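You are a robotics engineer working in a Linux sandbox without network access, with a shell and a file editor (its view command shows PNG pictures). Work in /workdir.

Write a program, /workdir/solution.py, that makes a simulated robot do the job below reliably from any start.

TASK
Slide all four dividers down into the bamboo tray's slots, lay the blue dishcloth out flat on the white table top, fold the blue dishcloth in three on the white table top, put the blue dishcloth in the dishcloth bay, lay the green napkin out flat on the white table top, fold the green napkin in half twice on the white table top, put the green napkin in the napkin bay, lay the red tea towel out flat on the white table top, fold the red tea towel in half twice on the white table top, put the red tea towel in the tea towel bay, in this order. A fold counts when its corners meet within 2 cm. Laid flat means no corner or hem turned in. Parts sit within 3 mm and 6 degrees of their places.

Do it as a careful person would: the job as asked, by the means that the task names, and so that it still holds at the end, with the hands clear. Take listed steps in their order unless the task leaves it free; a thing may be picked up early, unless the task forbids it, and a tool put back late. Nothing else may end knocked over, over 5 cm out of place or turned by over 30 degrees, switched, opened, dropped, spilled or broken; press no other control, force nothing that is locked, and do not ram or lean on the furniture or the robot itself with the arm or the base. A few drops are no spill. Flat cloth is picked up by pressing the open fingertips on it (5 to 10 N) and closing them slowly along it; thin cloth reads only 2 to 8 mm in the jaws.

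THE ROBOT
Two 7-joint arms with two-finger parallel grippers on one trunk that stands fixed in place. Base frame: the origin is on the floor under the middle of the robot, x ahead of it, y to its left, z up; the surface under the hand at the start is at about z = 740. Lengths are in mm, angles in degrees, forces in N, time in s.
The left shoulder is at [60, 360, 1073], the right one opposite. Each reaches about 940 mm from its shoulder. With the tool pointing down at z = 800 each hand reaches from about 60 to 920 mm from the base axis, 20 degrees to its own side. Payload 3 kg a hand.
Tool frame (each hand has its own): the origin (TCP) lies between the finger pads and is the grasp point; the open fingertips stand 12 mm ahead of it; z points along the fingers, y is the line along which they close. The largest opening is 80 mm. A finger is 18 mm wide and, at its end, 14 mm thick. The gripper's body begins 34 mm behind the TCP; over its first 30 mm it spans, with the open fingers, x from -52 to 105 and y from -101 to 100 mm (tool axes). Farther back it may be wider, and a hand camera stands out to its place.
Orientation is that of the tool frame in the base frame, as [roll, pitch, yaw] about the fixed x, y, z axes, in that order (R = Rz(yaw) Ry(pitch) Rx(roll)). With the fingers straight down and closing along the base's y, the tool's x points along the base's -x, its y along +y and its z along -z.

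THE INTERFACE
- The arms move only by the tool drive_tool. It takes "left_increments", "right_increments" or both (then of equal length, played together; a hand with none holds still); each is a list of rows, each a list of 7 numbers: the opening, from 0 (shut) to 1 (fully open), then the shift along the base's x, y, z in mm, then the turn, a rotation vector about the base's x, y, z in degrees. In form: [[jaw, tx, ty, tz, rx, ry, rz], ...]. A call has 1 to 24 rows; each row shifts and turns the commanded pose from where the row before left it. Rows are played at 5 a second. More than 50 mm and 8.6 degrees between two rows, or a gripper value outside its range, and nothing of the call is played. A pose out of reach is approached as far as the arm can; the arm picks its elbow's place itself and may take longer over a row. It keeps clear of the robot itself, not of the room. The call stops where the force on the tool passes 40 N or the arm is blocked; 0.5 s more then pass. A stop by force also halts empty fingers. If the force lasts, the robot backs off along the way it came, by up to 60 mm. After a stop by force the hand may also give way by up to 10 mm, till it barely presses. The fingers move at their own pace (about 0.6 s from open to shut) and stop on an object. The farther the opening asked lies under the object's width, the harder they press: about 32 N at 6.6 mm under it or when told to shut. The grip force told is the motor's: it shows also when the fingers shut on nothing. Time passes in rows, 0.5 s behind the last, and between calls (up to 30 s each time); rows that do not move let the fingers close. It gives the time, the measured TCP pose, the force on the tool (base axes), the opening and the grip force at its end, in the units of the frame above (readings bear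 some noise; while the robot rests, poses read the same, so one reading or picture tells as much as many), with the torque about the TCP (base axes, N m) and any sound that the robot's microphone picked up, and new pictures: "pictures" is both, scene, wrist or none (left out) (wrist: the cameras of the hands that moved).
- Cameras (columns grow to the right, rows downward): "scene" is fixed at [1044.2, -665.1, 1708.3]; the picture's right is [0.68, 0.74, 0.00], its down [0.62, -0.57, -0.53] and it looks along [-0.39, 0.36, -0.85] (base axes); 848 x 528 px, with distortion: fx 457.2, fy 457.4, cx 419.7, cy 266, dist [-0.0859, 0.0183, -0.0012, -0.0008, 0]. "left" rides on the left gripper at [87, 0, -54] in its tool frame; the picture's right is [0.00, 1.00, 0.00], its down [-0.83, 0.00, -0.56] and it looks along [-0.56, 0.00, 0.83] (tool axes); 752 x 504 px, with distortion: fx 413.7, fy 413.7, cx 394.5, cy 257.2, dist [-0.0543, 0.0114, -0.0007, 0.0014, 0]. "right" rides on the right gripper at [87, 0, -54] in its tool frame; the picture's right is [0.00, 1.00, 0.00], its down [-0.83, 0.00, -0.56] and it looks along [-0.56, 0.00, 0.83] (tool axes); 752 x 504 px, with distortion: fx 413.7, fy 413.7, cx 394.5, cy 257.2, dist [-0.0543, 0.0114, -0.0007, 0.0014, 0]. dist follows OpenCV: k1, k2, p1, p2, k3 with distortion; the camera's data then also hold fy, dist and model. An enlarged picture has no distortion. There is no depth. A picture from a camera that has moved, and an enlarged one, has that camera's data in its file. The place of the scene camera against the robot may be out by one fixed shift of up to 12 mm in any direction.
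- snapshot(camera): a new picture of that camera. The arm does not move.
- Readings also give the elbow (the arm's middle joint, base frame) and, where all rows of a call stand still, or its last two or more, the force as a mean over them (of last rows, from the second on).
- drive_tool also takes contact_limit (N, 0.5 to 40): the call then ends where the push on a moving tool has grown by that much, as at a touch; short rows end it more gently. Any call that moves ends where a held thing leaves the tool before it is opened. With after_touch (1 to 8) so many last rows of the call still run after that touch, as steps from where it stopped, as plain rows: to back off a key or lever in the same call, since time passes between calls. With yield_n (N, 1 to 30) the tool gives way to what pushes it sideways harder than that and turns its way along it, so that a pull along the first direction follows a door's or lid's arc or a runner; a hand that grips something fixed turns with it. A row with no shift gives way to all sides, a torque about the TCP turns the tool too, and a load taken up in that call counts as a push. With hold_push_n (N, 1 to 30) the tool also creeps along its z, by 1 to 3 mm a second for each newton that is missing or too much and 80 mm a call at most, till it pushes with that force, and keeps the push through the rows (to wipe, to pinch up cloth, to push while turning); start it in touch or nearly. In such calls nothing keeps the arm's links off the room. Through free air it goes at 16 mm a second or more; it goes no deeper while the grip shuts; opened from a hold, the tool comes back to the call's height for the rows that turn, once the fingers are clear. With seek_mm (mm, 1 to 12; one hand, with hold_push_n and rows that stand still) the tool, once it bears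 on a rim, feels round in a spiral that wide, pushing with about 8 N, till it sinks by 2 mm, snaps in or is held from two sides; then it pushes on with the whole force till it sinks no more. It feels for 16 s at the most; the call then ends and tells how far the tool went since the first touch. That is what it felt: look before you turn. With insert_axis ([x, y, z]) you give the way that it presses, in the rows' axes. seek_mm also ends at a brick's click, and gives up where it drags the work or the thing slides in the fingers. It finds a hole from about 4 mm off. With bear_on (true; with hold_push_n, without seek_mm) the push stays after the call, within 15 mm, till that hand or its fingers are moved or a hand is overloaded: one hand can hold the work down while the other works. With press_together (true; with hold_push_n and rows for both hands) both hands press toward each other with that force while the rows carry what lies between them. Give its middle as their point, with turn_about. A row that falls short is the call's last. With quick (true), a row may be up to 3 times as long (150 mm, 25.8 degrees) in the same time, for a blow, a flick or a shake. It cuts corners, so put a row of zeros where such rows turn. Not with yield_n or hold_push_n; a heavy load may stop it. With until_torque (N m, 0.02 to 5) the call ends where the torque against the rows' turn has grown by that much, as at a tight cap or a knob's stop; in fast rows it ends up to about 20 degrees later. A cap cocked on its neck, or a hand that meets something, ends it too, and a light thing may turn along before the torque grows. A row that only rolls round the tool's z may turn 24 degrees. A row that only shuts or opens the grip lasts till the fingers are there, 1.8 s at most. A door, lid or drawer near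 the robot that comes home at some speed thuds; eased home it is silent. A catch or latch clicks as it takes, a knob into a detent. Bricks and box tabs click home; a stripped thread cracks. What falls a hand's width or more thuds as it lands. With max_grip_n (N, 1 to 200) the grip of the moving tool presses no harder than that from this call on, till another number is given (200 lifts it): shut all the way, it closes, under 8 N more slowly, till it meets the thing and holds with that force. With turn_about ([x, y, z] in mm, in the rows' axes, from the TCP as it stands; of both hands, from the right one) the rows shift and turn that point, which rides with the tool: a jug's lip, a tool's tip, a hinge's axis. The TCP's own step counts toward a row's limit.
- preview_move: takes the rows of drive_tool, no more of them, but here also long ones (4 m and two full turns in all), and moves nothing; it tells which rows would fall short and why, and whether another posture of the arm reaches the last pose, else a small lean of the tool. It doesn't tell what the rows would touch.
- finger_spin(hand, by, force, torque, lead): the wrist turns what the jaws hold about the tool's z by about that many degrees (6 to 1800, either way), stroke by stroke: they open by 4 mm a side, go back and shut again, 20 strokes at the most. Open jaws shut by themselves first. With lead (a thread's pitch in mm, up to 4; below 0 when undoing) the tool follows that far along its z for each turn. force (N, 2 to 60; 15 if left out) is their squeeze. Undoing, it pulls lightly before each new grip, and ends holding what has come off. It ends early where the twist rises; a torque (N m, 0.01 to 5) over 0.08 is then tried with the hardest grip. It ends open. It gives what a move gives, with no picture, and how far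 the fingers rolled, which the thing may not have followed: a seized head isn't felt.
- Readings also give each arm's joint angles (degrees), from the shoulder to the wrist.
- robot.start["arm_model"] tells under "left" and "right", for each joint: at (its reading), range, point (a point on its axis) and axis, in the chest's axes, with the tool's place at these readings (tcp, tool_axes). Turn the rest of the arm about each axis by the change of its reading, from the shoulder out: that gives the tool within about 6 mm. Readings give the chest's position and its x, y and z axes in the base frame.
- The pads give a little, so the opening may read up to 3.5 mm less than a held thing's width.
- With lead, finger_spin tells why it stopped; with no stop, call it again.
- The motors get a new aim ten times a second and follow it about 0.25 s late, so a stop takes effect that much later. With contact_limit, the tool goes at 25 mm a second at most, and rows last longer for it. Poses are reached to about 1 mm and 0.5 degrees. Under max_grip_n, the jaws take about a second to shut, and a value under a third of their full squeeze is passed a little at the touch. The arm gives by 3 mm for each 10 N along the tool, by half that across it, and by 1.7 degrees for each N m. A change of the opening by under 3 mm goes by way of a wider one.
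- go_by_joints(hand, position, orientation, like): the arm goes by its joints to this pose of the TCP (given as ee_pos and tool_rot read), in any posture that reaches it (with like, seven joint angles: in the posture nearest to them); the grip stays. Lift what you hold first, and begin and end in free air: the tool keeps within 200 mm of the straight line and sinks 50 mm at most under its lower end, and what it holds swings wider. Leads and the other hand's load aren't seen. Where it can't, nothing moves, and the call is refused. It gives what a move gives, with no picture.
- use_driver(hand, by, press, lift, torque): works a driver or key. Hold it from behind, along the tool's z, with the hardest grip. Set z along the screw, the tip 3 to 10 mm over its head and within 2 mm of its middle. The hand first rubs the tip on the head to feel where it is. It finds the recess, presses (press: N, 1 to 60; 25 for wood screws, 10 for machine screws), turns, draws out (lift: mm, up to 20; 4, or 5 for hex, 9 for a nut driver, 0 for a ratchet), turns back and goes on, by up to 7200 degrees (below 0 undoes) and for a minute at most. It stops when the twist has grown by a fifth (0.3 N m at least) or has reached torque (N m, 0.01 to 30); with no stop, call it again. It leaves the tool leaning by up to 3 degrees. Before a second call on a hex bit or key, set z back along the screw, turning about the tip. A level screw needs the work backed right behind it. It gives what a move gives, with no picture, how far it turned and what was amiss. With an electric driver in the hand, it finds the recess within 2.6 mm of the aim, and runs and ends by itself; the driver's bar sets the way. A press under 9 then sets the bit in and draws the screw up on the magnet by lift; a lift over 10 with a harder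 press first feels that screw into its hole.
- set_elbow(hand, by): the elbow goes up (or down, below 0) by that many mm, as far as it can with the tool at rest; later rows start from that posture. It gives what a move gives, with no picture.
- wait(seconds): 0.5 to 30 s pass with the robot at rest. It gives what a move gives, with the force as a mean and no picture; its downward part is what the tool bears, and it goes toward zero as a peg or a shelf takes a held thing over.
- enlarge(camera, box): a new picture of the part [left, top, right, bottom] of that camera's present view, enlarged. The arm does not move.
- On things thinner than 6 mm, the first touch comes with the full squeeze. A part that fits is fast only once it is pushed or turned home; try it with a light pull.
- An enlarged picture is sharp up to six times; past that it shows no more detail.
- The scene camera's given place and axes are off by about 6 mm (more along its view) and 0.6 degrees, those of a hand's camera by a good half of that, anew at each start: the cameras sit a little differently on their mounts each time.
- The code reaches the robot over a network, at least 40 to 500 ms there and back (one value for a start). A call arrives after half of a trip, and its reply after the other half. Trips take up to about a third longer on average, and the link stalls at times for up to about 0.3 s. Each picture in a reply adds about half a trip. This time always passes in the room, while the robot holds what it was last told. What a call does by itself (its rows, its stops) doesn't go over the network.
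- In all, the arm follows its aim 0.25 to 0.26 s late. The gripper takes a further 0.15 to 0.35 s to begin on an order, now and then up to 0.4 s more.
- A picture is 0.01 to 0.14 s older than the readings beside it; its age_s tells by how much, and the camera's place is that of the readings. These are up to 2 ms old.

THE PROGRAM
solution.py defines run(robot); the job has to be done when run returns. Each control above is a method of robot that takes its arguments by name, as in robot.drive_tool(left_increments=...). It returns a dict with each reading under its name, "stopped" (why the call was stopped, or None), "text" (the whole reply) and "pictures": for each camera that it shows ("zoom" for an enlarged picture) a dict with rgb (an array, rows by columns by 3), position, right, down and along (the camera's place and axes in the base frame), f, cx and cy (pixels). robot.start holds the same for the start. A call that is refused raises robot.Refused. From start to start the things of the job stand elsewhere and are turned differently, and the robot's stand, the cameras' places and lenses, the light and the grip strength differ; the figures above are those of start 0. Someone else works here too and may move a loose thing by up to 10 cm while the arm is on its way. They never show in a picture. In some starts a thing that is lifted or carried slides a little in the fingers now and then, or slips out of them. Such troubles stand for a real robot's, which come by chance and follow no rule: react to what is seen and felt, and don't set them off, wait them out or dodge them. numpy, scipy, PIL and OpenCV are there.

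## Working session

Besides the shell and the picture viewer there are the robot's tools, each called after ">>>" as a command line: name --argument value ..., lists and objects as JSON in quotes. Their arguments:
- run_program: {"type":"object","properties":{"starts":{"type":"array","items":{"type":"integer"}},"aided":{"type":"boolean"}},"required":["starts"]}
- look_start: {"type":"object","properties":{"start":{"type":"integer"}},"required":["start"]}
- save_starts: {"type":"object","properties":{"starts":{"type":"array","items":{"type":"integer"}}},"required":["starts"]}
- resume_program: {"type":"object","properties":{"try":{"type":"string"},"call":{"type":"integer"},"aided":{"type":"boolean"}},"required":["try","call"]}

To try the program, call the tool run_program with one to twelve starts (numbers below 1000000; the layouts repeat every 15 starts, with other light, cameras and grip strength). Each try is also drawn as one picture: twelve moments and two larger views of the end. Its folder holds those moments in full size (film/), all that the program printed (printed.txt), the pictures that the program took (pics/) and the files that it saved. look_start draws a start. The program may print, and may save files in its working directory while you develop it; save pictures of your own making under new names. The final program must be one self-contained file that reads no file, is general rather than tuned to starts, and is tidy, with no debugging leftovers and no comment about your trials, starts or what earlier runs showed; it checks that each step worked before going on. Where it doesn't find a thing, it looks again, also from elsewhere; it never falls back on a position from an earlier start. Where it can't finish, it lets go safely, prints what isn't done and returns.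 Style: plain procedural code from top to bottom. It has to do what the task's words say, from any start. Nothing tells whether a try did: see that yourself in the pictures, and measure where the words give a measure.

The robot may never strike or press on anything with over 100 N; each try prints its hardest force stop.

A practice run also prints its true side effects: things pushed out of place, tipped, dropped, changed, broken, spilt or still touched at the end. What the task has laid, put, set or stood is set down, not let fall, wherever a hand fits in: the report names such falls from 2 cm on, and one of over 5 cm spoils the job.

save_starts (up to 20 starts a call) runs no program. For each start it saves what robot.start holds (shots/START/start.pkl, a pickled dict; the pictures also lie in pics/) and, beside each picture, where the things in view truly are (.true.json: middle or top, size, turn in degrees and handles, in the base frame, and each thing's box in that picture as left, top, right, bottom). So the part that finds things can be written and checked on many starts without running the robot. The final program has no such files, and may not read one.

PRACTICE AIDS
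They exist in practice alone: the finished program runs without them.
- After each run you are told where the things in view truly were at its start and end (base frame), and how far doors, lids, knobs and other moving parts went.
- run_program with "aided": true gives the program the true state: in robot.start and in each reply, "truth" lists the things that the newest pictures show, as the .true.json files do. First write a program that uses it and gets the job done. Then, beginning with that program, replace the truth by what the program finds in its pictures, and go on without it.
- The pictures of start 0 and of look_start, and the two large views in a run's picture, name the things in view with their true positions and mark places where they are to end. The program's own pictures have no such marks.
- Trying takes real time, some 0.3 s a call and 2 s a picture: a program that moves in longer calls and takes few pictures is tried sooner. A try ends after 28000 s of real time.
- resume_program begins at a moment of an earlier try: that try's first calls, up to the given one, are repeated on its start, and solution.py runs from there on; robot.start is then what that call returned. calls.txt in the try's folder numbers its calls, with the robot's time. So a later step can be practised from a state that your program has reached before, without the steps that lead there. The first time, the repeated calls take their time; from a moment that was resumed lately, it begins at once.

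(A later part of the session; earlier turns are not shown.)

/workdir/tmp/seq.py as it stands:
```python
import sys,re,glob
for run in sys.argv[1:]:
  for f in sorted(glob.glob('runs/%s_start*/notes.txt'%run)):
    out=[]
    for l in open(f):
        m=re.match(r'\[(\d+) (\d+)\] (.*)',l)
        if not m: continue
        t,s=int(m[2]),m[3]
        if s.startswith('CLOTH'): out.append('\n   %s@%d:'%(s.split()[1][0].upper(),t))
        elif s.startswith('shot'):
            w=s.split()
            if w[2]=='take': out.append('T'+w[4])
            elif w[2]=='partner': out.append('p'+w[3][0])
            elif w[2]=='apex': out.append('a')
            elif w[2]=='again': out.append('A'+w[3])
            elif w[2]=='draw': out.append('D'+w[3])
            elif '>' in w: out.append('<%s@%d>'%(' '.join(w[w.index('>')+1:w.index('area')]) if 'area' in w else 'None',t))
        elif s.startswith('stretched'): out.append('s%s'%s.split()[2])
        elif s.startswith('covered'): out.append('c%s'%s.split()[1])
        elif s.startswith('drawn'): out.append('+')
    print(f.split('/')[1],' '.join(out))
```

```bash
cd /workdir && cat src/g_flatten.py
```

```text
# ---------------------------------------------------------------- laying a cloth out flat

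SPREAD_AXIS = {"left": 90, "right": 72}


def is_flat(name, outline):
    """Whether the outline is that of the whole cloth, with all four corners out, and the cloth lies well for folding."""
    short, long = CLOTHS[name]["sides"]
    corners = quadrangle_of(outline)
    misfit = min(np.abs(side_lengths(corners) - [a, b, a, b]).max() for a, b in ((short, long), (long, short)))
    sharp = [c["tip"] for c in corners_of(outline, np.zeros(len(outline), bool), CLOTHS[name]["leg"]) if c["rating"] > 0.6]
    out = [np.linalg.norm(outline - c, axis=1).min() < 8.5 or any(np.linalg.norm(tip - c) < 13 for tip in sharp) for c in corners]
    return (misfit < 14 and departure(outline, corners)[0] < 11 and all(out) and area_of(outline) > 0.955 * short * long
            and corners[:, 0].min() > state["edge"] and first_fold_grip(name, outline) is not None)


def has_dog_ear(name, outline):
    """Whether the cloth lies spread out with no more than the tips of corners turned in."""
    return area_of(outline) > 0.93 * np.prod(CLOTHS[name]["sides"]) and 8.5 < departure(outline, quadrangle_of(outline))[1] < 27


def rate(name, corners, shunned, on_top):
    """Give each corner its worth and the way to pinch it: on its top layer, or else astride all its layers.

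    shunned lists the places at which pinches have missed."""
    for corner in corners:
        misses = sum(np.linalg.norm((corner["tip"] - p)[:2]) < 15 for p in shunned)
        single = on_top and corner["angle"] > 65
        corner["worth"] = (corner["rating"] + 0.05) * 0.35 ** misses
        corner["gap"] = CLOTHS[name]["gap"] if single else 60
        corner["depth"] = (corner["gap"] / 2 + 13 if single else 18) + np.clip((88 - corner["angle"]) / 5, 0, 8) + 5 * min(misses, 2)
    return corners


def corners_from(name, outline, cut, origin):
    """The outline's corners and its point farthest from the origin; each tells how far out it lies, from 0 to 1."""
    corners = corners_of(outline, cut, CLOTHS[name]["leg"])[:8]
    distances = np.linalg.norm((outline - origin)[:, :2], axis=1) * (outline[:, 0] > state["edge"] + 25)
    k = distances.argmax()
    if not cut[k]:
        around = outline.take(range(k - 35, k + 36), 0, mode="wrap").mean(0)
        corners.append({"tip": outline[k], "inward": bearing(around - outline[k]), "angle": 66, "rating": 0.08})
    return [{**corner, "out": np.linalg.norm((corner["tip"] - origin)[:2]) / max(distances[k], 1)} for corner in corners]


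def blunt_corners(outline):
    """The four corners of a cloth that lies nearly flat; the bluntest has the best rating."""
    corners = quadrangle_of(outline)
    tips = (corners + outline[np.linalg.norm(outline[:, None] - corners, axis=2).argmin(0)]) / 2
    bluntest = np.linalg.norm(tips - corners, axis=1).argmax()
    return [{"tip": tip, "inward": bearing(middle_of(outline) - tip), "angle": 88, "rating": 6 if k == bluntest else 0.5, "out": 1.0}
            for k, tip in enumerate(tips)]


def corner_pose(hand, corner, toward=None, lean=0):
    """The spot and orientation at which a hand pinches a corner, or None; toward is the yaw that leaves it untwisted."""
    spot = at(corner["tip"] + (corner["depth"] - lean / 3 * (corner["gap"] == 60)) * heading(corner["inward"]), TABLE)
    middle = bearing(spot - SHOULDER[hand]) - 45 * SIDE[hand]
    toward = middle if toward is None else toward
    wanted = toward + wrap(corner["inward"] - toward)
    yaw = np.clip(wanted, max(middle - 155, -40 * SIDE[hand] - 175), min(middle + 155, -40 * SIDE[hand] + 175))
    R = leaning(hand, spot, yaw, lean * (abs(wrap(yaw - toward)) < 80))
    on_table = spot[0] - abs(heading(yaw)[1]) * (corner["gap"] / 2 + 7) > state["edge"] + 6 and not inside_tray(spot, 60)
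    return (spot, R) if R is not None and on_table and abs(yaw - wanted) < 25 else None


def hands_fit(poses):
    """Whether both hands can stand at these spots without meeting."""
    if any(pose is None for pose in poses.values()):
        return False
    chord = at(sum(SIDE[hand] * (spot - 110 * R[:, 2]) for hand, (spot, R) in poses.items()), 0)
    facing = [-SIDE[hand] * unit(chord) @ R for hand, (_, R) in poses.items()]
    bulk = sum(max(55, 130 * abs(y) + 15 * abs(x), 115 * x + 30 * abs(y)) for x, y, _ in facing)
    arms = np.interp(bearing(chord), [0, 45, 90, 135, 180], [228, 111, 111, 168, 261])
    return 3 < bearing(chord) < 177 and np.linalg.norm(chord) > max(bulk, arms) + 18


def like_a_side(name, distance):
    """How well a distance between two corners fits a side of the cloth, from 0 to 1; the long side counts for more."""
    return max(weight * math.exp(-((distance - side + 8) / 28) ** 2) for side, weight in zip(CLOTHS[name]["sides"], (0.6, 1.0)))


def best_pair(name, corners):
    """The two corners that promise most when taken with both hands, as {hand: (corner, pose)}; empty if none do."""
    best = (0.12, {})
    for (right, left), lean in itertools.product(itertools.permutations(corners, 2), (0, 9, 17)):
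        distance, axis = np.linalg.norm(left["tip"] - right["tip"]), axis_from(right["tip"], left["tip"])
        fit = like_a_side(name, distance) + 0.2 * (not CLOTHS[name]["beside"])
        merit = right["worth"] * left["worth"] * fit * (distance > 185) * (1 - lean / 100)
        if merit > best[0]:
            poses = {"left": corner_pose("left", left, axis - 180, lean), "right": corner_pose("right", right, axis, lean)}
            if hands_fit(poses):
                best = (merit, {"left": (left, poses["left"]), "right": (right, poses["right"])})
    return best[1]


def best_single(corners, power):
    """The corner that promises most for one hand, as best_pair gives them; power tells how much lying far out counts."""
    for corner in sorted(corners, key=lambda c: -c["worth"] * c["out"] ** power):
        for hand in sorted(HANDS, key=lambda h: np.linalg.norm(corner["tip"] - SHOULDER[h])):
            pose = corner_pose(hand, corner)
            if pose is not None and corner["worth"] > 0.04:
                return {hand: (corner, pose)}
    return {}


def best_partner(name, corners, holder, for_side):
    """The corner that the free hand had best take; for_side is the rating over which one at a side's distance beats the farthest."""
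    hand, held = OTHER[holder], at(position(holder), TABLE)

    def merit(corner):
        distance = np.linalg.norm(corner["tip"] - held) + 12
        return corner["worth"] * ((corner["rating"] > for_side) * like_a_side(name, distance) + 0.3 * corner["out"] ** 10) * (distance > 150)

    for corner, lean in itertools.product(sorted(corners, key=merit, reverse=True), (0, 9, 17, 22)):
        ends = {hand: corner["tip"], holder: held}
        pose = corner_pose(hand, corner, axis_from(ends["right"], ends["left"]) - 90 - 90 * SIDE[hand], lean)
        if merit(corner) > 0.001 and hands_fit({hand: pose, holder: (held, orientation(holder))}):
            return {hand: (corner, pose)}
    return {}


def pinch_corners(chosen, shunned):
    """Pinch the chosen corners and try the hold. Gives the rating of what each hand holds; a missed place is shunned."""
    gaps = {hand: corner["gap"] for hand, (corner, _) in chosen.items()}
    pinch({hand: pose for hand, (_, pose) in chosen.items()}, gaps)
    arrived = {hand: np.linalg.norm(position(hand) - spot) < 35 for hand, (_, (spot, _)) in chosen.items()}
    rise(chosen, 30)
    note("held", {hand: (opening(hand), round(math.degrees(math.acos(min(-aim(hand)[1][2, 2], 1))))) for hand in chosen})
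    missed = [hand for hand in chosen if not has_cloth(hand)]
    for hand in missed:
        shunned += [chosen[hand][0]["tip"]] * (1 if arrived[hand] else 4)
    let_go(missed, max(gaps.values()))
    return {hand: corner["rating"] for hand, (corner, _) in chosen.items() if hand not in missed}


def take_up(name, outline, cut, shunned, layered, tries):
    """Take a lying cloth by two corners, by one, or anywhere; the choice varies from try to try.

    Gives for each hand that has hold how surely that is a true corner."""
    share = area_of(outline) / np.prod(CLOTHS[name]["sides"])
    doubled = layered and share < 0.65
    creases = middle_of(outline) + 60 * doubled * heading(60)
    corners = blunt_corners(outline) if has_dog_ear(name, outline) else corners_from(name, outline, cut, creases)
    rate(name, corners, shunned, doubled or (share > 0.9 and tries % 3 == 0 < tries))
    chosen = (not doubled and tries % 5 != 4 and best_pair(name, corners)) or best_single(corners, 5 if doubled else 0.75)
    shot("take %s %.2f" % (tries, share), outline, corners, [c["tip"] for c, _ in chosen.values()])
    if chosen and not (doubled and tries % 2):
        return {hand: rating * (0.2 if doubled else 1) for hand, rating in pinch_corners(chosen, shunned).items()}
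    hand = take_heap(outline, outline[0] if doubled else middle_of(outline))
    return {hand: 0} if hand else {}


def lean_back(hand, yaw):
    """The waypoint at which a hand that holds the cloth leaves room for the other one."""
    p = aim(hand)[0]
    return carry(hand, at(p, TABLE + 38 + 32 * inside_tray(p, 130)), tool(yaw, 20, yaw))


def corner_of_tail(name, outline, cut, holder, shunned, on_top):
    """The corner to take of a cloth that was drawn out by one hand, as best_partner gives it."""
    held, (short, long) = at(position(holder), TABLE), CLOTHS[name]["sides"]
    corners = rate(name, corners_from(name, outline, cut, held), shunned, on_top)
    by_corner = np.linalg.norm(outline - held, axis=1).max() > 0.8 * math.hypot(short, long)
    for corner in corners:
        if by_corner and CLOTHS[name]["beside"] and corner["out"] > 0.97:
            k = np.linalg.norm(outline - corner["tip"], axis=1).argmin() + CLOTHS[name]["beside"] * SIDE[holder]
            tip = outline[k % len(outline)]
            corner.update(tip=tip, inward=bearing(held - tip), gap=44, depth=24 + 5 * len(shunned), rating=0.01, beside=True)
    return best_partner(name, corners, holder, 0.72 if by_corner and short == long else 1)


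def corner_of_flap(name, view, outline, cut, holder, shunned):
    """The corner to take of a cloth that was spread out double: that of its upper flap, as far as the checks tell."""
    held, (short, long) = at(position(holder), TABLE), CLOTHS[name]["sides"]
    outward = SPREAD_AXIS[holder] + 90
    corners = [corner for aside in (-22, 22) for corner in corners_from(name, outline, cut, held - 3000 * heading(outward + aside))
               if (corner["tip"] - held) @ heading(outward) > 90]
    for corner in rate(name, corners, shunned, short == long):
        corner["out"] = 0.85
        if short < long:
            change = wrap(weave_of(view, outline, corner["tip"]) - weave_of(view, outline, middle_of(outline)), 90)
            corner["worth"] *= 0.02 + math.exp(-(change / 6) ** 2)
    return best_partner(name, corners, holder, -1)


def take_partner(name, holder, on_top, spread_out):
    """Take a second corner of the drawn-out or spread-out cloth with the free hand. Gives the corner, or None."""
    hand, shunned = OTHER[holder], []
    yaw = yaw_and_swing(holder, aim(holder)[1])[0] - 32 * SIDE[holder] * spread_out
    while len(shunned) < 4 and has_cloth(holder):
        view = look(hand, (590, position(holder)[1] + 270 * SIDE[hand]), 480, -180 * SIDE[hand], lean_back(holder, yaw))
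        outline, cut = outline_of(view, name)
        if outline is None:
            break
        if spread_out:
            chosen = corner_of_flap(name, view, outline, cut, holder, shunned)
        else:
            chosen = corner_of_tail(name, outline, cut, holder, shunned, on_top)
        shot("%s %s" % ("apex" if spread_out else "partner", "B" if chosen and "beside" in chosen[hand][0] else on_top), outline, corners_of(outline, cut, CLOTHS[name]["leg"]), [c["tip"] for c, _ in chosen.values()])
        if not chosen:
            break
        if pinch_corners(chosen, shunned):
            return chosen[hand][0]
    return None


def hang_and_draw(name, hand):
    """Let the cloth hang from one hand, and draw it out over the table so that its other corners show; the hand keeps hold."""
    length, tail = math.hypot(*CLOTHS[name]["sides"]) - 16, -102 * SIDE[hand]
    end, R = work_place(710, SIDE[hand] * (length - 170)), tool(tail)

    def place(back, height, **pace):
        return carry(hand, over(end + back * heading(tail), R, height), R, **pace)

    p, now, _ = aim(hand)
    go(both(carry(hand, at([max(p[0], state["edge"] + 70), p[1]], max(p[2], TABLE + 0.8 * length)), now), park(OTHER[hand])),
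       place(length + 50, length + 40, speed=220), way(hand, rows=4))
    if has_cloth(hand):
        go(place(50, 34), place(0, 18, speed=150))


def stretch(name):
    """Lift the cloth with both hands and pull it straight between them. Gives their distance then, or 0 if that fails."""
    short, long = CLOTHS[name]["sides"]
    right, left = aim("right")[0], aim("left")[0]
    span, top = max(np.linalg.norm((left - right)[:2]) - 6, 130), (work_place(700), long + 5, 90)
    rise(HANDS, 70)
    if not bring(*swing(span, (work_place((left + right)[0] / 2), 130, axis_from(right, left)), top), hold(span, *top, rows=2)):
        note("stretched 0 0", [opening(h) for h in HANDS], (state["reply"]["stopped"] or "")[:70])
        return 0
    before = position("left") - position("right")
    more = max(math.hypot(short, long) - 10 - span, 10) / 2
    go(both(*[way(hand, aim(hand)[0] + SIDE[hand] * more * heading(90), speed=25) for hand in HANDS]), contact_limit=2.5)
    span += (position("left") - position("right") - before)[1] - 8
    note("stretched", round(np.linalg.norm((left - right)[:2])), round(span), [opening(h) for h in HANDS], (state["reply"]["stopped"] or "")[:70])
    return span * both_hold()


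def spread(name, span, holder):
    """Draw the hanging cloth out toward the far side, so that its lower corners show; only one hand keeps hold."""
    height, axis = min(CLOTHS[name]["sides"][1], 290) - 20, SPREAD_AXIS[holder]
    go(hold(span, work_place(530), height + 20, axis, speed=200), hold(span, work_place(530), height, axis, rows=2),
       hold(span, work_place(715), 36, axis, speed=200), hold(span, work_place(765), 12, axis, speed=150))
    spread_out = both_hold()
    if spread_out:
        let_go([OTHER[holder]])
    return spread_out


def share_on_table(name, span, length):
    """How much of the table behind a hem that is held at the near edge the cloth covers; the arms may hide a part of it.

    The scene camera's place is set right by where it shows the table's edge."""
    edge, y = state["edge"], work_place(0)[1]
    view = scene_view([work_place(x, side) for x, side in ((edge, -330), (1000, -330), (1000, 330), (edge, 330))])
    light = sample(view["logs"], project(view, plane_grid((edge - 44, edge + 44, y - 330, y + 500), TABLE))).mean((1, 2))
    view["position"] = np.subtract(view["position"], [np.abs(light[8:] - light[:-8]).argmax() - 40, 0, 0])
    box = (edge + 20, edge + length, y - span / 2 - 50, y + span / 2 + 50)
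    cloth = ndimage.binary_opening(table_map([view], box, TABLE + 3, 4, colour_test(name)) > 0.5)
    points = np.r_[plane_grid(box, TABLE, 4)[cloth], [position(hand) for hand in HANDS]]
    behind = plane_grid((edge + 55, edge + length - 80, y - span / 2 + 15, y + span / 2 - 15), TABLE, 4)
    return covers(cv2.convexHull(np.float32(points[:, :2]))[:, 0], behind).mean()


def draw_down(span, length, x):
    """Draw the hanging cloth down on the table, toward the robot, till its held hem is at x. Gives whether it got there."""
    start, end = work_place(880), work_place(min(x, 880 - length))
    shallow = min(150, (start - end)[0] + 12 - length)
    return (bring(hold(span, work_place(700), length + 10, 90), hold(span, start, length - 5, 90, speed=150),
                  hold(span, start, length - 5, 90, rows=3))
            and bring(hold(span, start - [shallow, 0, 0], length - 50, 90, speed=400), hold(span, end + [70, 0, 0], 32, 90, speed=300),
                      hold(span, end, 8, 90, speed=150)))


def lay_by_hem(name, span, length):
    """Lay the hanging cloth down, and let its held hem go past the table's near edge, where that falls open.

    Where too little of it lies on the table to keep it there, it is laid farther in, or, if it is doubled, not at all.
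    Gives whether it was laid."""
    brink = state["edge"] - 20
    if not draw_down(span, length, brink):
        return False
    covered = share_on_table(name, span, length)
    note("covered", covered, both_hold())
    laid = covered > 0.88 or (bring(hold(span, work_place(brink), 60, 90), hold(span, work_place(640), length, 90))
                              and covered > 0.5 and draw_down(span, length, brink + 130))
    if laid:
        let_go(HANDS)
    return laid


def lay_by_a_side(name, trust, layered):
    """Pass the held cloth from corner to corner till two of one side are held, and lay it down by them.

    Gives the length of the sides that then run away from the robot; None if it was set down anyhow."""
    short, long = CLOTHS[name]["sides"]
    weaker, spread_out, alone = min(trust, key=trust.get), False, 0
    for turns in range(6):
        held = [hand for hand in HANDS if has_cloth(hand)]
        if not held or alone > 1:
            break
        if len(held) == 1:
            if not spread_out:
                hang_and_draw(name, held[0])
            corner = take_partner(name, held[0], layered and turns % 2 == 1, spread_out)
            trust[OTHER[held[0]]] = 1
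            weaker = OTHER[held[0]] if spread_out or "beside" in (corner or {}) else held[0]
            alone = 0 if corner else alone + (not spread_out)
        span, spread_out = stretch(name) if both_hold() and trust[weaker] else 0, False
        if span > long + 8:
            spread_out = spread(name, span, OTHER[weaker])
            continue
        length = long if span < short - 10 else short
        if 145 < span < long - 6 and lay_by_hem(name, span, length):
            return length
        layered = layered or 0 < span < long
        if both_hold():
            let_go([weaker])
    set_down_cloth()
    return None


def whole_side(name, outline, cut):
    """The poses for pinching a nearly flat cloth along the side that is most surely whole, and the length that then hangs.

    The table's edge opens a dog-ear that lies under the near hem. One that has stayed there lies on top, so the cloth
    is turned round by its left side till it can be turned over by that corner."""
    short, long = CLOTHS[name]["sides"]
    corners = blunt_corners(outline)
    turn_round = max(corners, key=lambda c: c["rating"])["tip"][0] < middle_of(outline)[0]
    if not has_dog_ear(name, outline):
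        corners, turn_round = corners_of(outline, cut, CLOTHS[name]["leg"])[:6] + [{**c, "rating": 0.04} for c in corners], False
    best = (0.06, None)
    for right, left in itertools.permutations(corners, 2):
        (a, b), axis = (right["tip"], left["tip"]), axis_from(right["tip"], left["tip"])
        side = min(short, long, key=lambda length: abs(length - np.linalg.norm(b - a)))
        behind = (middle_of(outline) - a) @ heading(axis - 90) < 0
        ahead = heading(axis - 90 + 180 * behind)
        merit = (math.sqrt(right["rating"] * left["rating"]) * math.exp(-((np.linalg.norm(b - a) - side) / 12) ** 2) * (side / long) ** 2
                 * np.interp(axis, [-10, 45, 120, 190], [0.6, 1, 1, 0.4]) * (0.8 if behind else 30 if turn_round and axis < 45 else 1))
        square = ((outline - a) @ ahead).min() > -14 and covers(outline, [a + 11 * heading(axis), b - 11 * heading(axis)] + 55 * ahead).all()
        if merit > best[0] and square and min(a[0], b[0]) > state["edge"] + 8:
            poses = grip_across(np.array([a, a + 60 * ahead, b + 60 * ahead, b]), 1 / 2)
            best = (merit, (poses, short + long - side)) if poses else best
    return best[1]


def lay_again(name, poses, length):
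    """Lift a nearly flat cloth along one side, so that it hangs smooth, and lay it down anew. Gives what lay_by_a_side gives."""
    span = stretch(name) if take_across(poses, CLOTHS[name]["gap"], 8) else 0
    if 0 < span < CLOTHS[name]["sides"][1] and lay_by_hem(name, span, length):
        return length
    set_down_cloth()
    return None


def stroking(hand, start, end, yaw, lean):
    """The spot and orientation for a stroke of the shut fingers that keeps the gripper's body off the table, or None."""
    farthest = max(start, end, key=lambda p: np.linalg.norm(p - SHOULDER[hand]))
    body = np.array([(x, side * y, -34) for x, y in ((-32, 100), (32, 100), (105, 30)) for side in (-1, 1)])
    for angle in (yaw, -138 * SIDE[hand], -160 * SIDE[hand]):
        R = reaching(hand, over(farthest, DOWN), tool(angle, lean, angle))
        if (body @ R[2]).min() > -7 and reach_margin(hand, over(farthest, R), R) > 0:
            return start, R
    return None


def draw_smooth(name, outline, length):
    """Press the shut fingers on the far corners and draw the cloth away by them, which rolls out what lies behind."""
    short = CLOTHS[name]["sides"][0]
    corners, (points, depths) = quadrangle_of(outline), inner_points(outline)
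    near_hem = min(bay_place(name)[0], 590) - short / 6 if CLOTHS[name]["thirds"] else state["edge"] + (36 if length == short else 27)
    for back, farthest, lean in itertools.product((20, 80), (850, 835, 820, 805), (0, 10, 18)):
        poses, pulls = {}, {}
        for hand, corner in zip(HANDS, corners[[2, 1]]):
            spot = points[(np.linalg.norm(points - corner + [back, 14 * SIDE[hand], 0], axis=1) + 20 * np.maximum(12 - depths, 0)).argmin()]
            pull = min(np.clip(near_hem + length - corner[0], 20, 200), farthest - spot[0])
            pulls[hand] = np.array([pull, SIDE[hand] * (2 if pull > 30 else 8), 0])
            poses[hand] = stroking(hand, spot, spot + pulls[hand], (lean - 120) * SIDE[hand], lean)
        if hands_fit(poses):
            if press_on(poses, dict.fromkeys(HANDS, 4), 4):
                go(both(*[way(hand, aim(hand)[0] + pulls[hand], speed=60) for hand in HANDS]), hold_push_n=4)
            note("drawn", farthest, lean, pulls, state["reply"]["stopped"])
            rise(HANDS)
            return


def lay_out_flat(name, near, layered):
    """Lay a cloth out and smooth it till it lies flat. Gives its outline, or None.

    layered tells that the cloth may lie doubled, corner on corner."""
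    length, strokes, again, tries, shunned = None, 0, 0, 0, []
    clear_work_area(name)
    while time_left():
        outline, cut = find_cloth(name, near)
        if outline is None or is_flat(name, outline):
            return outline
        near, share = middle_of(outline), area_of(outline) / np.prod(CLOTHS[name]["sides"])
        overhangs = outline[:, 0].min() < state["edge"] + 4
        side = share > 0.68 and again < 3 and whole_side(name, outline, cut)
        if length and share > 0.5 and strokes < 1 + overhangs * (1 + 2 * (share > 0.9)):
            shot("draw %.2f" % share, outline)
            draw_smooth(name, outline, length)
            near, strokes = near + [40, 0, 0], strokes + 1
        elif side:
            shot("again %.2f" % share, outline, corners_of(outline, cut, CLOTHS[name]["leg"]), [p for p, _ in side[0].values()])
            length = lay_again(name, *side)
            near, strokes, again = work_place(620), 0, again + 1
        else:
            if tries and not shunned:
                clear_work_area(name)
            trust, length = take_up(name, outline, cut, shunned, layered, tries), None
            if trust:
                length = lay_by_a_side(name, trust, layered)
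                near, strokes, again, tries, shunned, layered = work_place(620), 0, 0, tries + 1, [], not length
    return None
```

```bash
cd /workdir && cat tmp/fs.py tmp/off.py tmp/ag.py && python3 tmp/seq.py 041
```

```text
"""Close-ups of the shots whose tag matches a pattern."""
import sys,glob,re,cv2,numpy as np,os
ims=[]
for d in sorted(glob.glob('runs/%s_start*'%sys.argv[1])):
    for l in open(d+'/notes.txt'):
        m=re.search(r'shot (\d+) (%s) area \d+ at \[.*?\] \[(.*?)\] \[(.*?)\]'%sys.argv[2],l)
        if not m: continue
        f=d+'/c%02dt.png'%int(m[1])
        if not os.path.exists(f): f=d+'/f%02d.png'%int(m[1])
        im=cv2.resize(cv2.imread(f),(450,302),interpolation=cv2.INTER_AREA)
        g=m.groups()
        cv2.putText(im,'%s #%s %s %s'%(d[-3:],m[1],np.array(g[-2].split(),float).round().astype(int),np.array(g[-1].split(),float).round().astype(int)),(3,15),0,0.5,(255,0,0),2)
        ims.append(im)
o=int(sys.argv[3]) if len(sys.argv)>3 else 0
print(len(ims)); ims=ims[o:o+20]
while len(ims)%4: ims.append(ims[0]*0)
cv2.imwrite('tmp/m.png',np.vstack([np.hstack(ims[i:i+4]) for i in range(0,len(ims),4)]))
"""Rectified close-ups of the open end of each second fold, with a 10 mm grid."""
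import sys; sys.path.insert(0,'/workdir')
import dev,cv2,numpy as np,glob,re
ns={}; dev.load_src(ns)
ims=[]
for d in sorted(glob.glob('runs/%s_start*'%sys.argv[1])):
    for l in open(d+'/notes.txt'):
        m=re.match(r'\[(\d+) \d+\] shot (\d+) folded once > (folded|crumpled) area \d+ at \[(.*?)\] \[(.*?)\]',l)
        if not m: continue
        c=np.array(m[4].split(),float); s=np.array(m[5].split(),float)
        try: cam=dev.picture_at(d,int(m[1])+1)[0]
        except Exception as e: print(e); continue
        x=c[0]-s[[0,2]].mean()/2
        box=(x-25,x+45,c[1]-95,c[1]+95); k=0.32
        im=dev.top(ns,cam,box,745,k,False)
        im=np.uint8(np.clip(im*(200/np.percentile(im,90)),0,255))
        for i in range(0,71,10):
            for j in range(0,191,10): cv2.circle(im,(int(j/k),int(i/k)),1,(255,0,0),-1)
        cv2.putText(im,'%s %s %s'%(d[-3:],m[3],s.round().astype(int)),(5,18),0,0.6,(0,0,0),2)
        ims.append(im[:218,:592])
while len(ims)%3: ims.append(ims[0]*0)
cv2.imwrite('tmp/m.png',np.vstack([np.hstack(ims[i:i+3]) for i in range(0,len(ims),3)]))
import sys,glob,re,cv2,numpy as np
ims=[]
for d in sorted(glob.glob('runs/%s_start*'%sys.argv[1])):
    L=open(d+'/notes.txt').read().split('\n')
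    cloth=''
    for i,l in enumerate(L):
        if 'CLOTH' in l: cloth=l
        m=re.search(r'shot (\d+) (again|take \d+ (0.[89]|1\.))',l)
        if m and sys.argv[2] in cloth:
            im=cv2.resize(cv2.imread(d+'/r%02d.png'%int(m.group(1))),(400,400),interpolation=cv2.INTER_AREA)
            ims.append(im)
o=int(sys.argv[3]) if len(sys.argv)>3 else 0
ims=ims[o:o+16]
while len(ims)%4: ims.append(ims[0]*0)
cv2.imwrite('tmp/m.png',np.vstack([np.hstack(ims[i:i+4]) for i in range(0,len(ims),4)]))
041_start204 
   B@192: T0.45 pF s334 a s0 pF s335 a s177 c1.0 D0.71 + <flat@384> <folded@407> <crumpled@443> T0.37 pF pT s323 a s169 c1.0 D0.64 + A0.95 s222 c1.0 D0.76 + <flat@636> <crumpled@662> T0.36 pF s279 a s181 c1.0 D0.74 + <flat@780> <folded@806> <in its bay@840> 
   G@843: T0.28 pF s324 a s171 c0.29 pF s291 a s181 c0.96 D0.62 + <flat@1039> <folded once@1063> <folded@1114> <in its bay@1150> 
   R@1153: T0.20 pF s302 c0.19 pT s427 a s155 c0.51 T0.37 pF s375 pF s432 a s306 c1.0 D0.82 + A1.00 s340 c1.0 D0.71 + A1.02 s217 c1.0 D0.85 + D0.97 + D1.01 + <flat@1597> <folded once@1628> <folded@1678> <in its bay@1721>
041_start205 
   B@174: T0.45 pF s334 a a s168 c1.0 D0.77 + <flat@337> <folded@362> <in its bay@392> 
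   G@395: T0.21 pF s325 a s197 c1.0 D0.73 + <flat@506> <folded once@528> <folded@576> <crumpled@610> T0.27 pF pB s274 a s202 c0.83 D0.64 + T0.72 s196 c0.95 D0.62 + <flat@810> <folded once@834> <folded once@850> <folded@892> <in its bay@929> 
   R@932: T0.21 pF s429 a s190 c0.76 T0.47 s431 a s223 c1.0 D0.71 + D0.86 + A0.86 s363 c1.0 D0.77 + <flat@1189> <folded once@1213> <folded@1256> <in its bay@1299>
041_start206 
   B@235: T0.45 pF s333 a s180 c1.0 D0.76 + <flat@368> <crumpled@393> T0.35 pF s333 a s179 c1.0 D0.72 + <flat@504> <folded@528> <in its bay@556> 
   G@559: T0.22 pF s334 a s171 c0.45 pB s269 a s172 c1.0 D0.72 + <flat@742> <folded once@765> <folded@811> <crumpled@845> T0.27 pF pT s231 c0.04 pF s251 pB pB s287 a s188 c0.98 D0.69 + <flat@1081> <folded once@1107> <crumpled@1144> T0.28 pF s237 c0.0 pT s249 pB s275 a s176 c1.0 D0.68 + <flat@1332> <folded once@1355> <crumpled@1397> T0.18 pF s297 a s180 c1.0 D0.74 + A0.93 s205 c0.97 D0.73 + A0.97 s227 c0.96 D0.73 + A0.99 s226 c0.97 D0.74 + T0.99 s218 c0.97 D0.81 + A0.99 s225 c1.0 D0.72 + <flat@1732> <folded once@1754> <folded@1796> <in its bay@1828> 
   R@1831: T0.24 pF s434 a s308 c1.0
041_start207 
   B@219: T0.47 pF s335 a s199 c0.98 D0.75 + <flat@362> <folded@387> <in its bay@416> 
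   G@420: T0.18 pF s192 c0.0 pB s275 a a s151 c1.0 D0.64 + A0.88 s203 c0.88 D0.76 + A1.02 A0.99 s209 c0.75 D0.91 + T0.96 s204 c1.0 D0.74 + A1.00 s224 c0.35 T0.30 s239 c0.0 pT s231 c0.0 pF s240 c0.0 pT s220 c0.09 pF s248 pB pB s283 T0.44 pF pB s278 a s201 c0.82 D0.77 + A0.86 s237 c0.71 D0.76 + A0.80 s217 c0.58 D0.84 + A0.85 s229 c0.85 D0.88 + T0.89 pB s309 a s214 c1.0 D0.80 + A1.01 s226 c0.55 D0.84 + A0.83 s236 c0.8 D0.81 + A0.88 s230 T0.24 pF s293 a s187 c0.16 pF s302 a s195 c0.53 D0.64 + T0.73 s199 c0.45 pT s274 a s166 c0.56
041_start208 
   B@248: T0.45 pF s336 a a a s178 c1.0 D0.76 + <flat@428> <folded@449> <in its bay@487> 
   G@490: T0.22 pF s334 a s189 c0.37 pB pB pB s269 a s191 c0.98 D0.61 + A0.79 s210 c1.0 D0.76 + <flat@769> <folded once@797> <folded once@813> <crumpled@856> T0.27 pF s318 a s171 c0.98 D0.64 + <flat@976> <folded once@1004> <crumpled@1045> T0.35 pB s285 a s167 c1.0 D0.71 + A0.95 s230 c1.0 D0.76 + <flat@1201> <folded once@1230> <folded@1274> <in its bay@1310> 
   R@1313: T0.23 pF s434 a s328 c0.99 D0.76 + A0.99 s350 c1.0 D0.77 + A1.02 s352 c1.0 D0.76 + A1.03 s222 c1.0 D0.85 + D1.01 + D1.03 + <flat@1613> <folded once@1644> <folded@1691> <in its bay@1735>
041_start209 
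   B@514: T0.45 pF s336 a s185 c1.0 D0.78 + <flat@671> <folded@699> <in its bay@733> 
   G@737: T0.20 pF s336 a s189 c0.26 pB s243 c0.16 pB s218 c0.88 D0.73 + A0.76 A0.76 A0.75 T0.75 s199 c0.91 D0.56 + A0.88 s204 c1.0 D0.75 + <flat@1156> <folded once@1182> <crumpled@1233> T0.27 T0.25 pF s227 c0.0 pT pT s190 c0.35 pF s249 pB s283 a s162 c0.9 T0.42 pF s298 a s159 c0.64 D0.55 + T0.62 pF s268 a s207 c0.58 D0.54 + T0.64 s177 c0.76 D0.51 + T0.56 pF s294 a a s172 c0.99
041_start210 
   B@317: T0.45 pF s335 a s174 c0.39 pF s322 a s188 c0.69 D0.68 + A0.91 s226 c1.0 D0.74 + <flat@598> <folded@625> <in its bay@657> 
   G@661: T0.19 pF s335 a s196 c0.24 pB s279 a s183 c1.0 D0.68 + A0.90 s205 c0.98 D0.73 + A1.01 s223 c0.98 D0.75 + A1.00 s217 c0.98 D0.75 + T1.01 s222 c0.99 D0.78 + A0.99 s224 c0.96 D0.75 + A1.01 s228 c0.96 D0.75 + A1.01 s224 c0.97 D0.76 + T1.01 s216 c0.99 D0.79 + A0.99 s230 c0.97 D0.75 + A1.00 s222 c0.98 D0.76 + A1.00 s227 c0.98 D0.75 + T1.02 pB s265 a pB s264 a s181 c0.97 D0.70 + A0.96 s212 c1.0 D0.74 + A1.01 s225 c1.0 D0.75 + A1.00 s223 c1.0 D0.75 + T1.02 pB s288 a s181 c1.0 D0.66 + A0.96 s233 c1.0 D0.75 + A1.00 s226 c1.0
041_start211 
   B@226: T0.46 pF s336 a s202 c1.0 D0.78 + <flat@368> <folded@394> <in its bay@426> 
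   G@429: T0.25 pF s331 a s193 c1.0 D0.76 + A0.94 s230 c1.0 D0.77 + <flat@614> <folded once@642> <folded once@664> <crumpled@720> T0.27 pF s287 a a s186 c0.96 D0.64 + <flat@873> <crumpled@891> A0.94 s227 c1.0 D0.76 + <flat@951> <folded once@978> <folded once@999> <folded once@1021> <crumpled@1069> T0.27 pB s279 a s195 c0.76 D0.77 + A0.83 s231 c1.0 D0.69 + <flat@1242> <flat@1265> <folded once@1292> <folded@1344> <crumpled@1381> T0.26 pF pT T0.23 pF pT T0.18 pF pT s142 pF s278 a pB pB s266 a s179 c1.0 D0.69 + A0.94 s197 c1.0 D0.73 + <flat@1850> <folded once@1882> <crumpled@1930>
041_start212 
   B@339: T0.46 pF s332 a s192 c1.0 D0.72 + A0.88 s208 c1.0 D0.76 + <flat@527> <folded@550> <in its bay@581> 
   G@585: T0.27 pB s281 a s178 c1.0 D0.66 + A0.94 s230 c1.0 D0.72 + <flat@754> <folded once@782> <folded@824> <in its bay@856> 
   R@858: T0.23 pF s405 a s208 c1.0 D0.78 + D1.01 + <flat@978> <folded once@1011> <crumpled@1060> T0.27 pF s432 a s219 c0.9 D0.63 + A0.75 s348 c1.0 D0.77 + A1.03 s351 c1.0 D0.71 + A1.04 s221 c1.0 D0.86 + D1.03 + T1.04 s433 a s359 c0.99 D0.80 + A1.03 s344 c1.0 D0.73 + <flat@1442> <folded once@1470> <folded@1520> <in its bay@1561>
041_start213 
   B@258: T0.45 pF s338 a s176 c1.0 D0.78 + <flat@392> <crumpled@414> T0.36 pF s336 a s179 c0.18 pF s335 a s175 c0.26 pF s337 a s182 c0.25 T0.24 pF pT T0.25 pF s326 a s181 c1.0 D0.74 + <flat@850> <folded@874> <in its bay@906> 
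   G@910: T0.22 pB pB s294 a s192 c1.0 D0.70 + A0.96 s228 c1.0 D0.81 + <flat@1094> <folded once@1117> <crumpled@1161> T0.27 pB pB s276 a s171 c1.0 D0.77 + <flat@1301> <folded once@1334> <crumpled@1372> T0.27 pF s163 c0.0 pB s277 a s192 c1.0 D0.69 + <flat@1532> <folded once@1557> <crumpled@1594> T0.32 pF s236 c0.33 pB s274 a s158 c0.99 D0.56 + A0.74 s233 c1.0 D0.70 + A1.03 s227 c0.98 D0.66 + A1.01 s208 c1.0 D0.77 +
041_start214 
   B@241: T0.47 pF s336 a s203 c1.0 D0.70 + A0.85 s198 c1.0 D0.78 + <flat@426> <folded@451> <in its bay@485> 
   G@488: T0.29 pB s294 a s202 c0.94 D0.63 + A0.81 s234 c1.0 D0.75 + <flat@646> <folded once@674> <folded@713> <in its bay@746> 
   R@749: T0.19 pF s388 a s232 c0.94 D0.78 + A0.93 s360 c1.0 D0.84 + <flat@922> <folded once@947> <folded@992> <in its bay@1036>
041_start215 
   B@219: T0.47 pF s336 a a a s193 c0.98 D0.61 + A0.91 s219 c1.0 D0.76 + <flat@432> <folded@457> <in its bay@487> 
   G@489: T0.24 pB pB s298 a s191 c1.0 D0.71 + <flat@609> <folded once@636> <folded@675> <in its bay@708> 
   R@710: T0.19 pF s393 a s224 c0.82 D0.65 + T0.68 pF s433 a s338 c0.95 D0.73 + A0.92 s352 c1.0 D0.76 + <flat@984> <folded once@1012> <folded@1064> <in its bay@1107>
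```

```bash
cd /workdir && cat > tmp/fs2.py <<'E'
"""Close-ups of the shots whose tag matches a pattern, for one cloth."""
import sys,glob,re,cv2,numpy as np,os
ims=[]
for d in sorted(glob.glob('runs/%s_start*'%sys.argv[1])):
    cloth=''
    for l in open(d+'/notes.txt'):
        if 'CLOTH' in l: cloth=l
        m=re.search(r'shot (\d+) (%s) area \d+ at \[.*?\] \[(.*?)\] \[(.*?)\]'%sys.argv[3],l)
        if not m or sys.argv[2] not in cloth: continue
        f=d+'/c%02dt.png'%int(m[1])
        if not os.path.exists(f): f=d+'/f%02d.png'%int(m[1])
        im=cv2.resize(cv2.imread(f),(450,302),interpolation=cv2.INTER_AREA)
        g=m.groups()
        cv2.putText(im,'%s #%s %s %s'%(d[-3:],m[1],np.array(g[-2].split(),float).round().astype(int),np.array(g[-1].split(),float).round().astype(int)),(3,15),0,0.5,(255,0,0),2)
        cv2.putText(im,m[2],(3,295),0,0.5,(0,0,255),2)
        ims.append(im)
o=int(sys.argv[4]) if len(sys.argv)>4 else 0
print(len(ims)); ims=ims[o:o+24]
while len(ims)%4: ims.append(ims[0]*0)
cv2.imwrite('tmp/m.png',np.vstack([np.hstack(ims[i:i+4]) for i in range(0,len(ims),4)]))
E
python3 tmp/fs2.py 041 green "folded once > (?:folded|crumpled)"
```

```text
21
```

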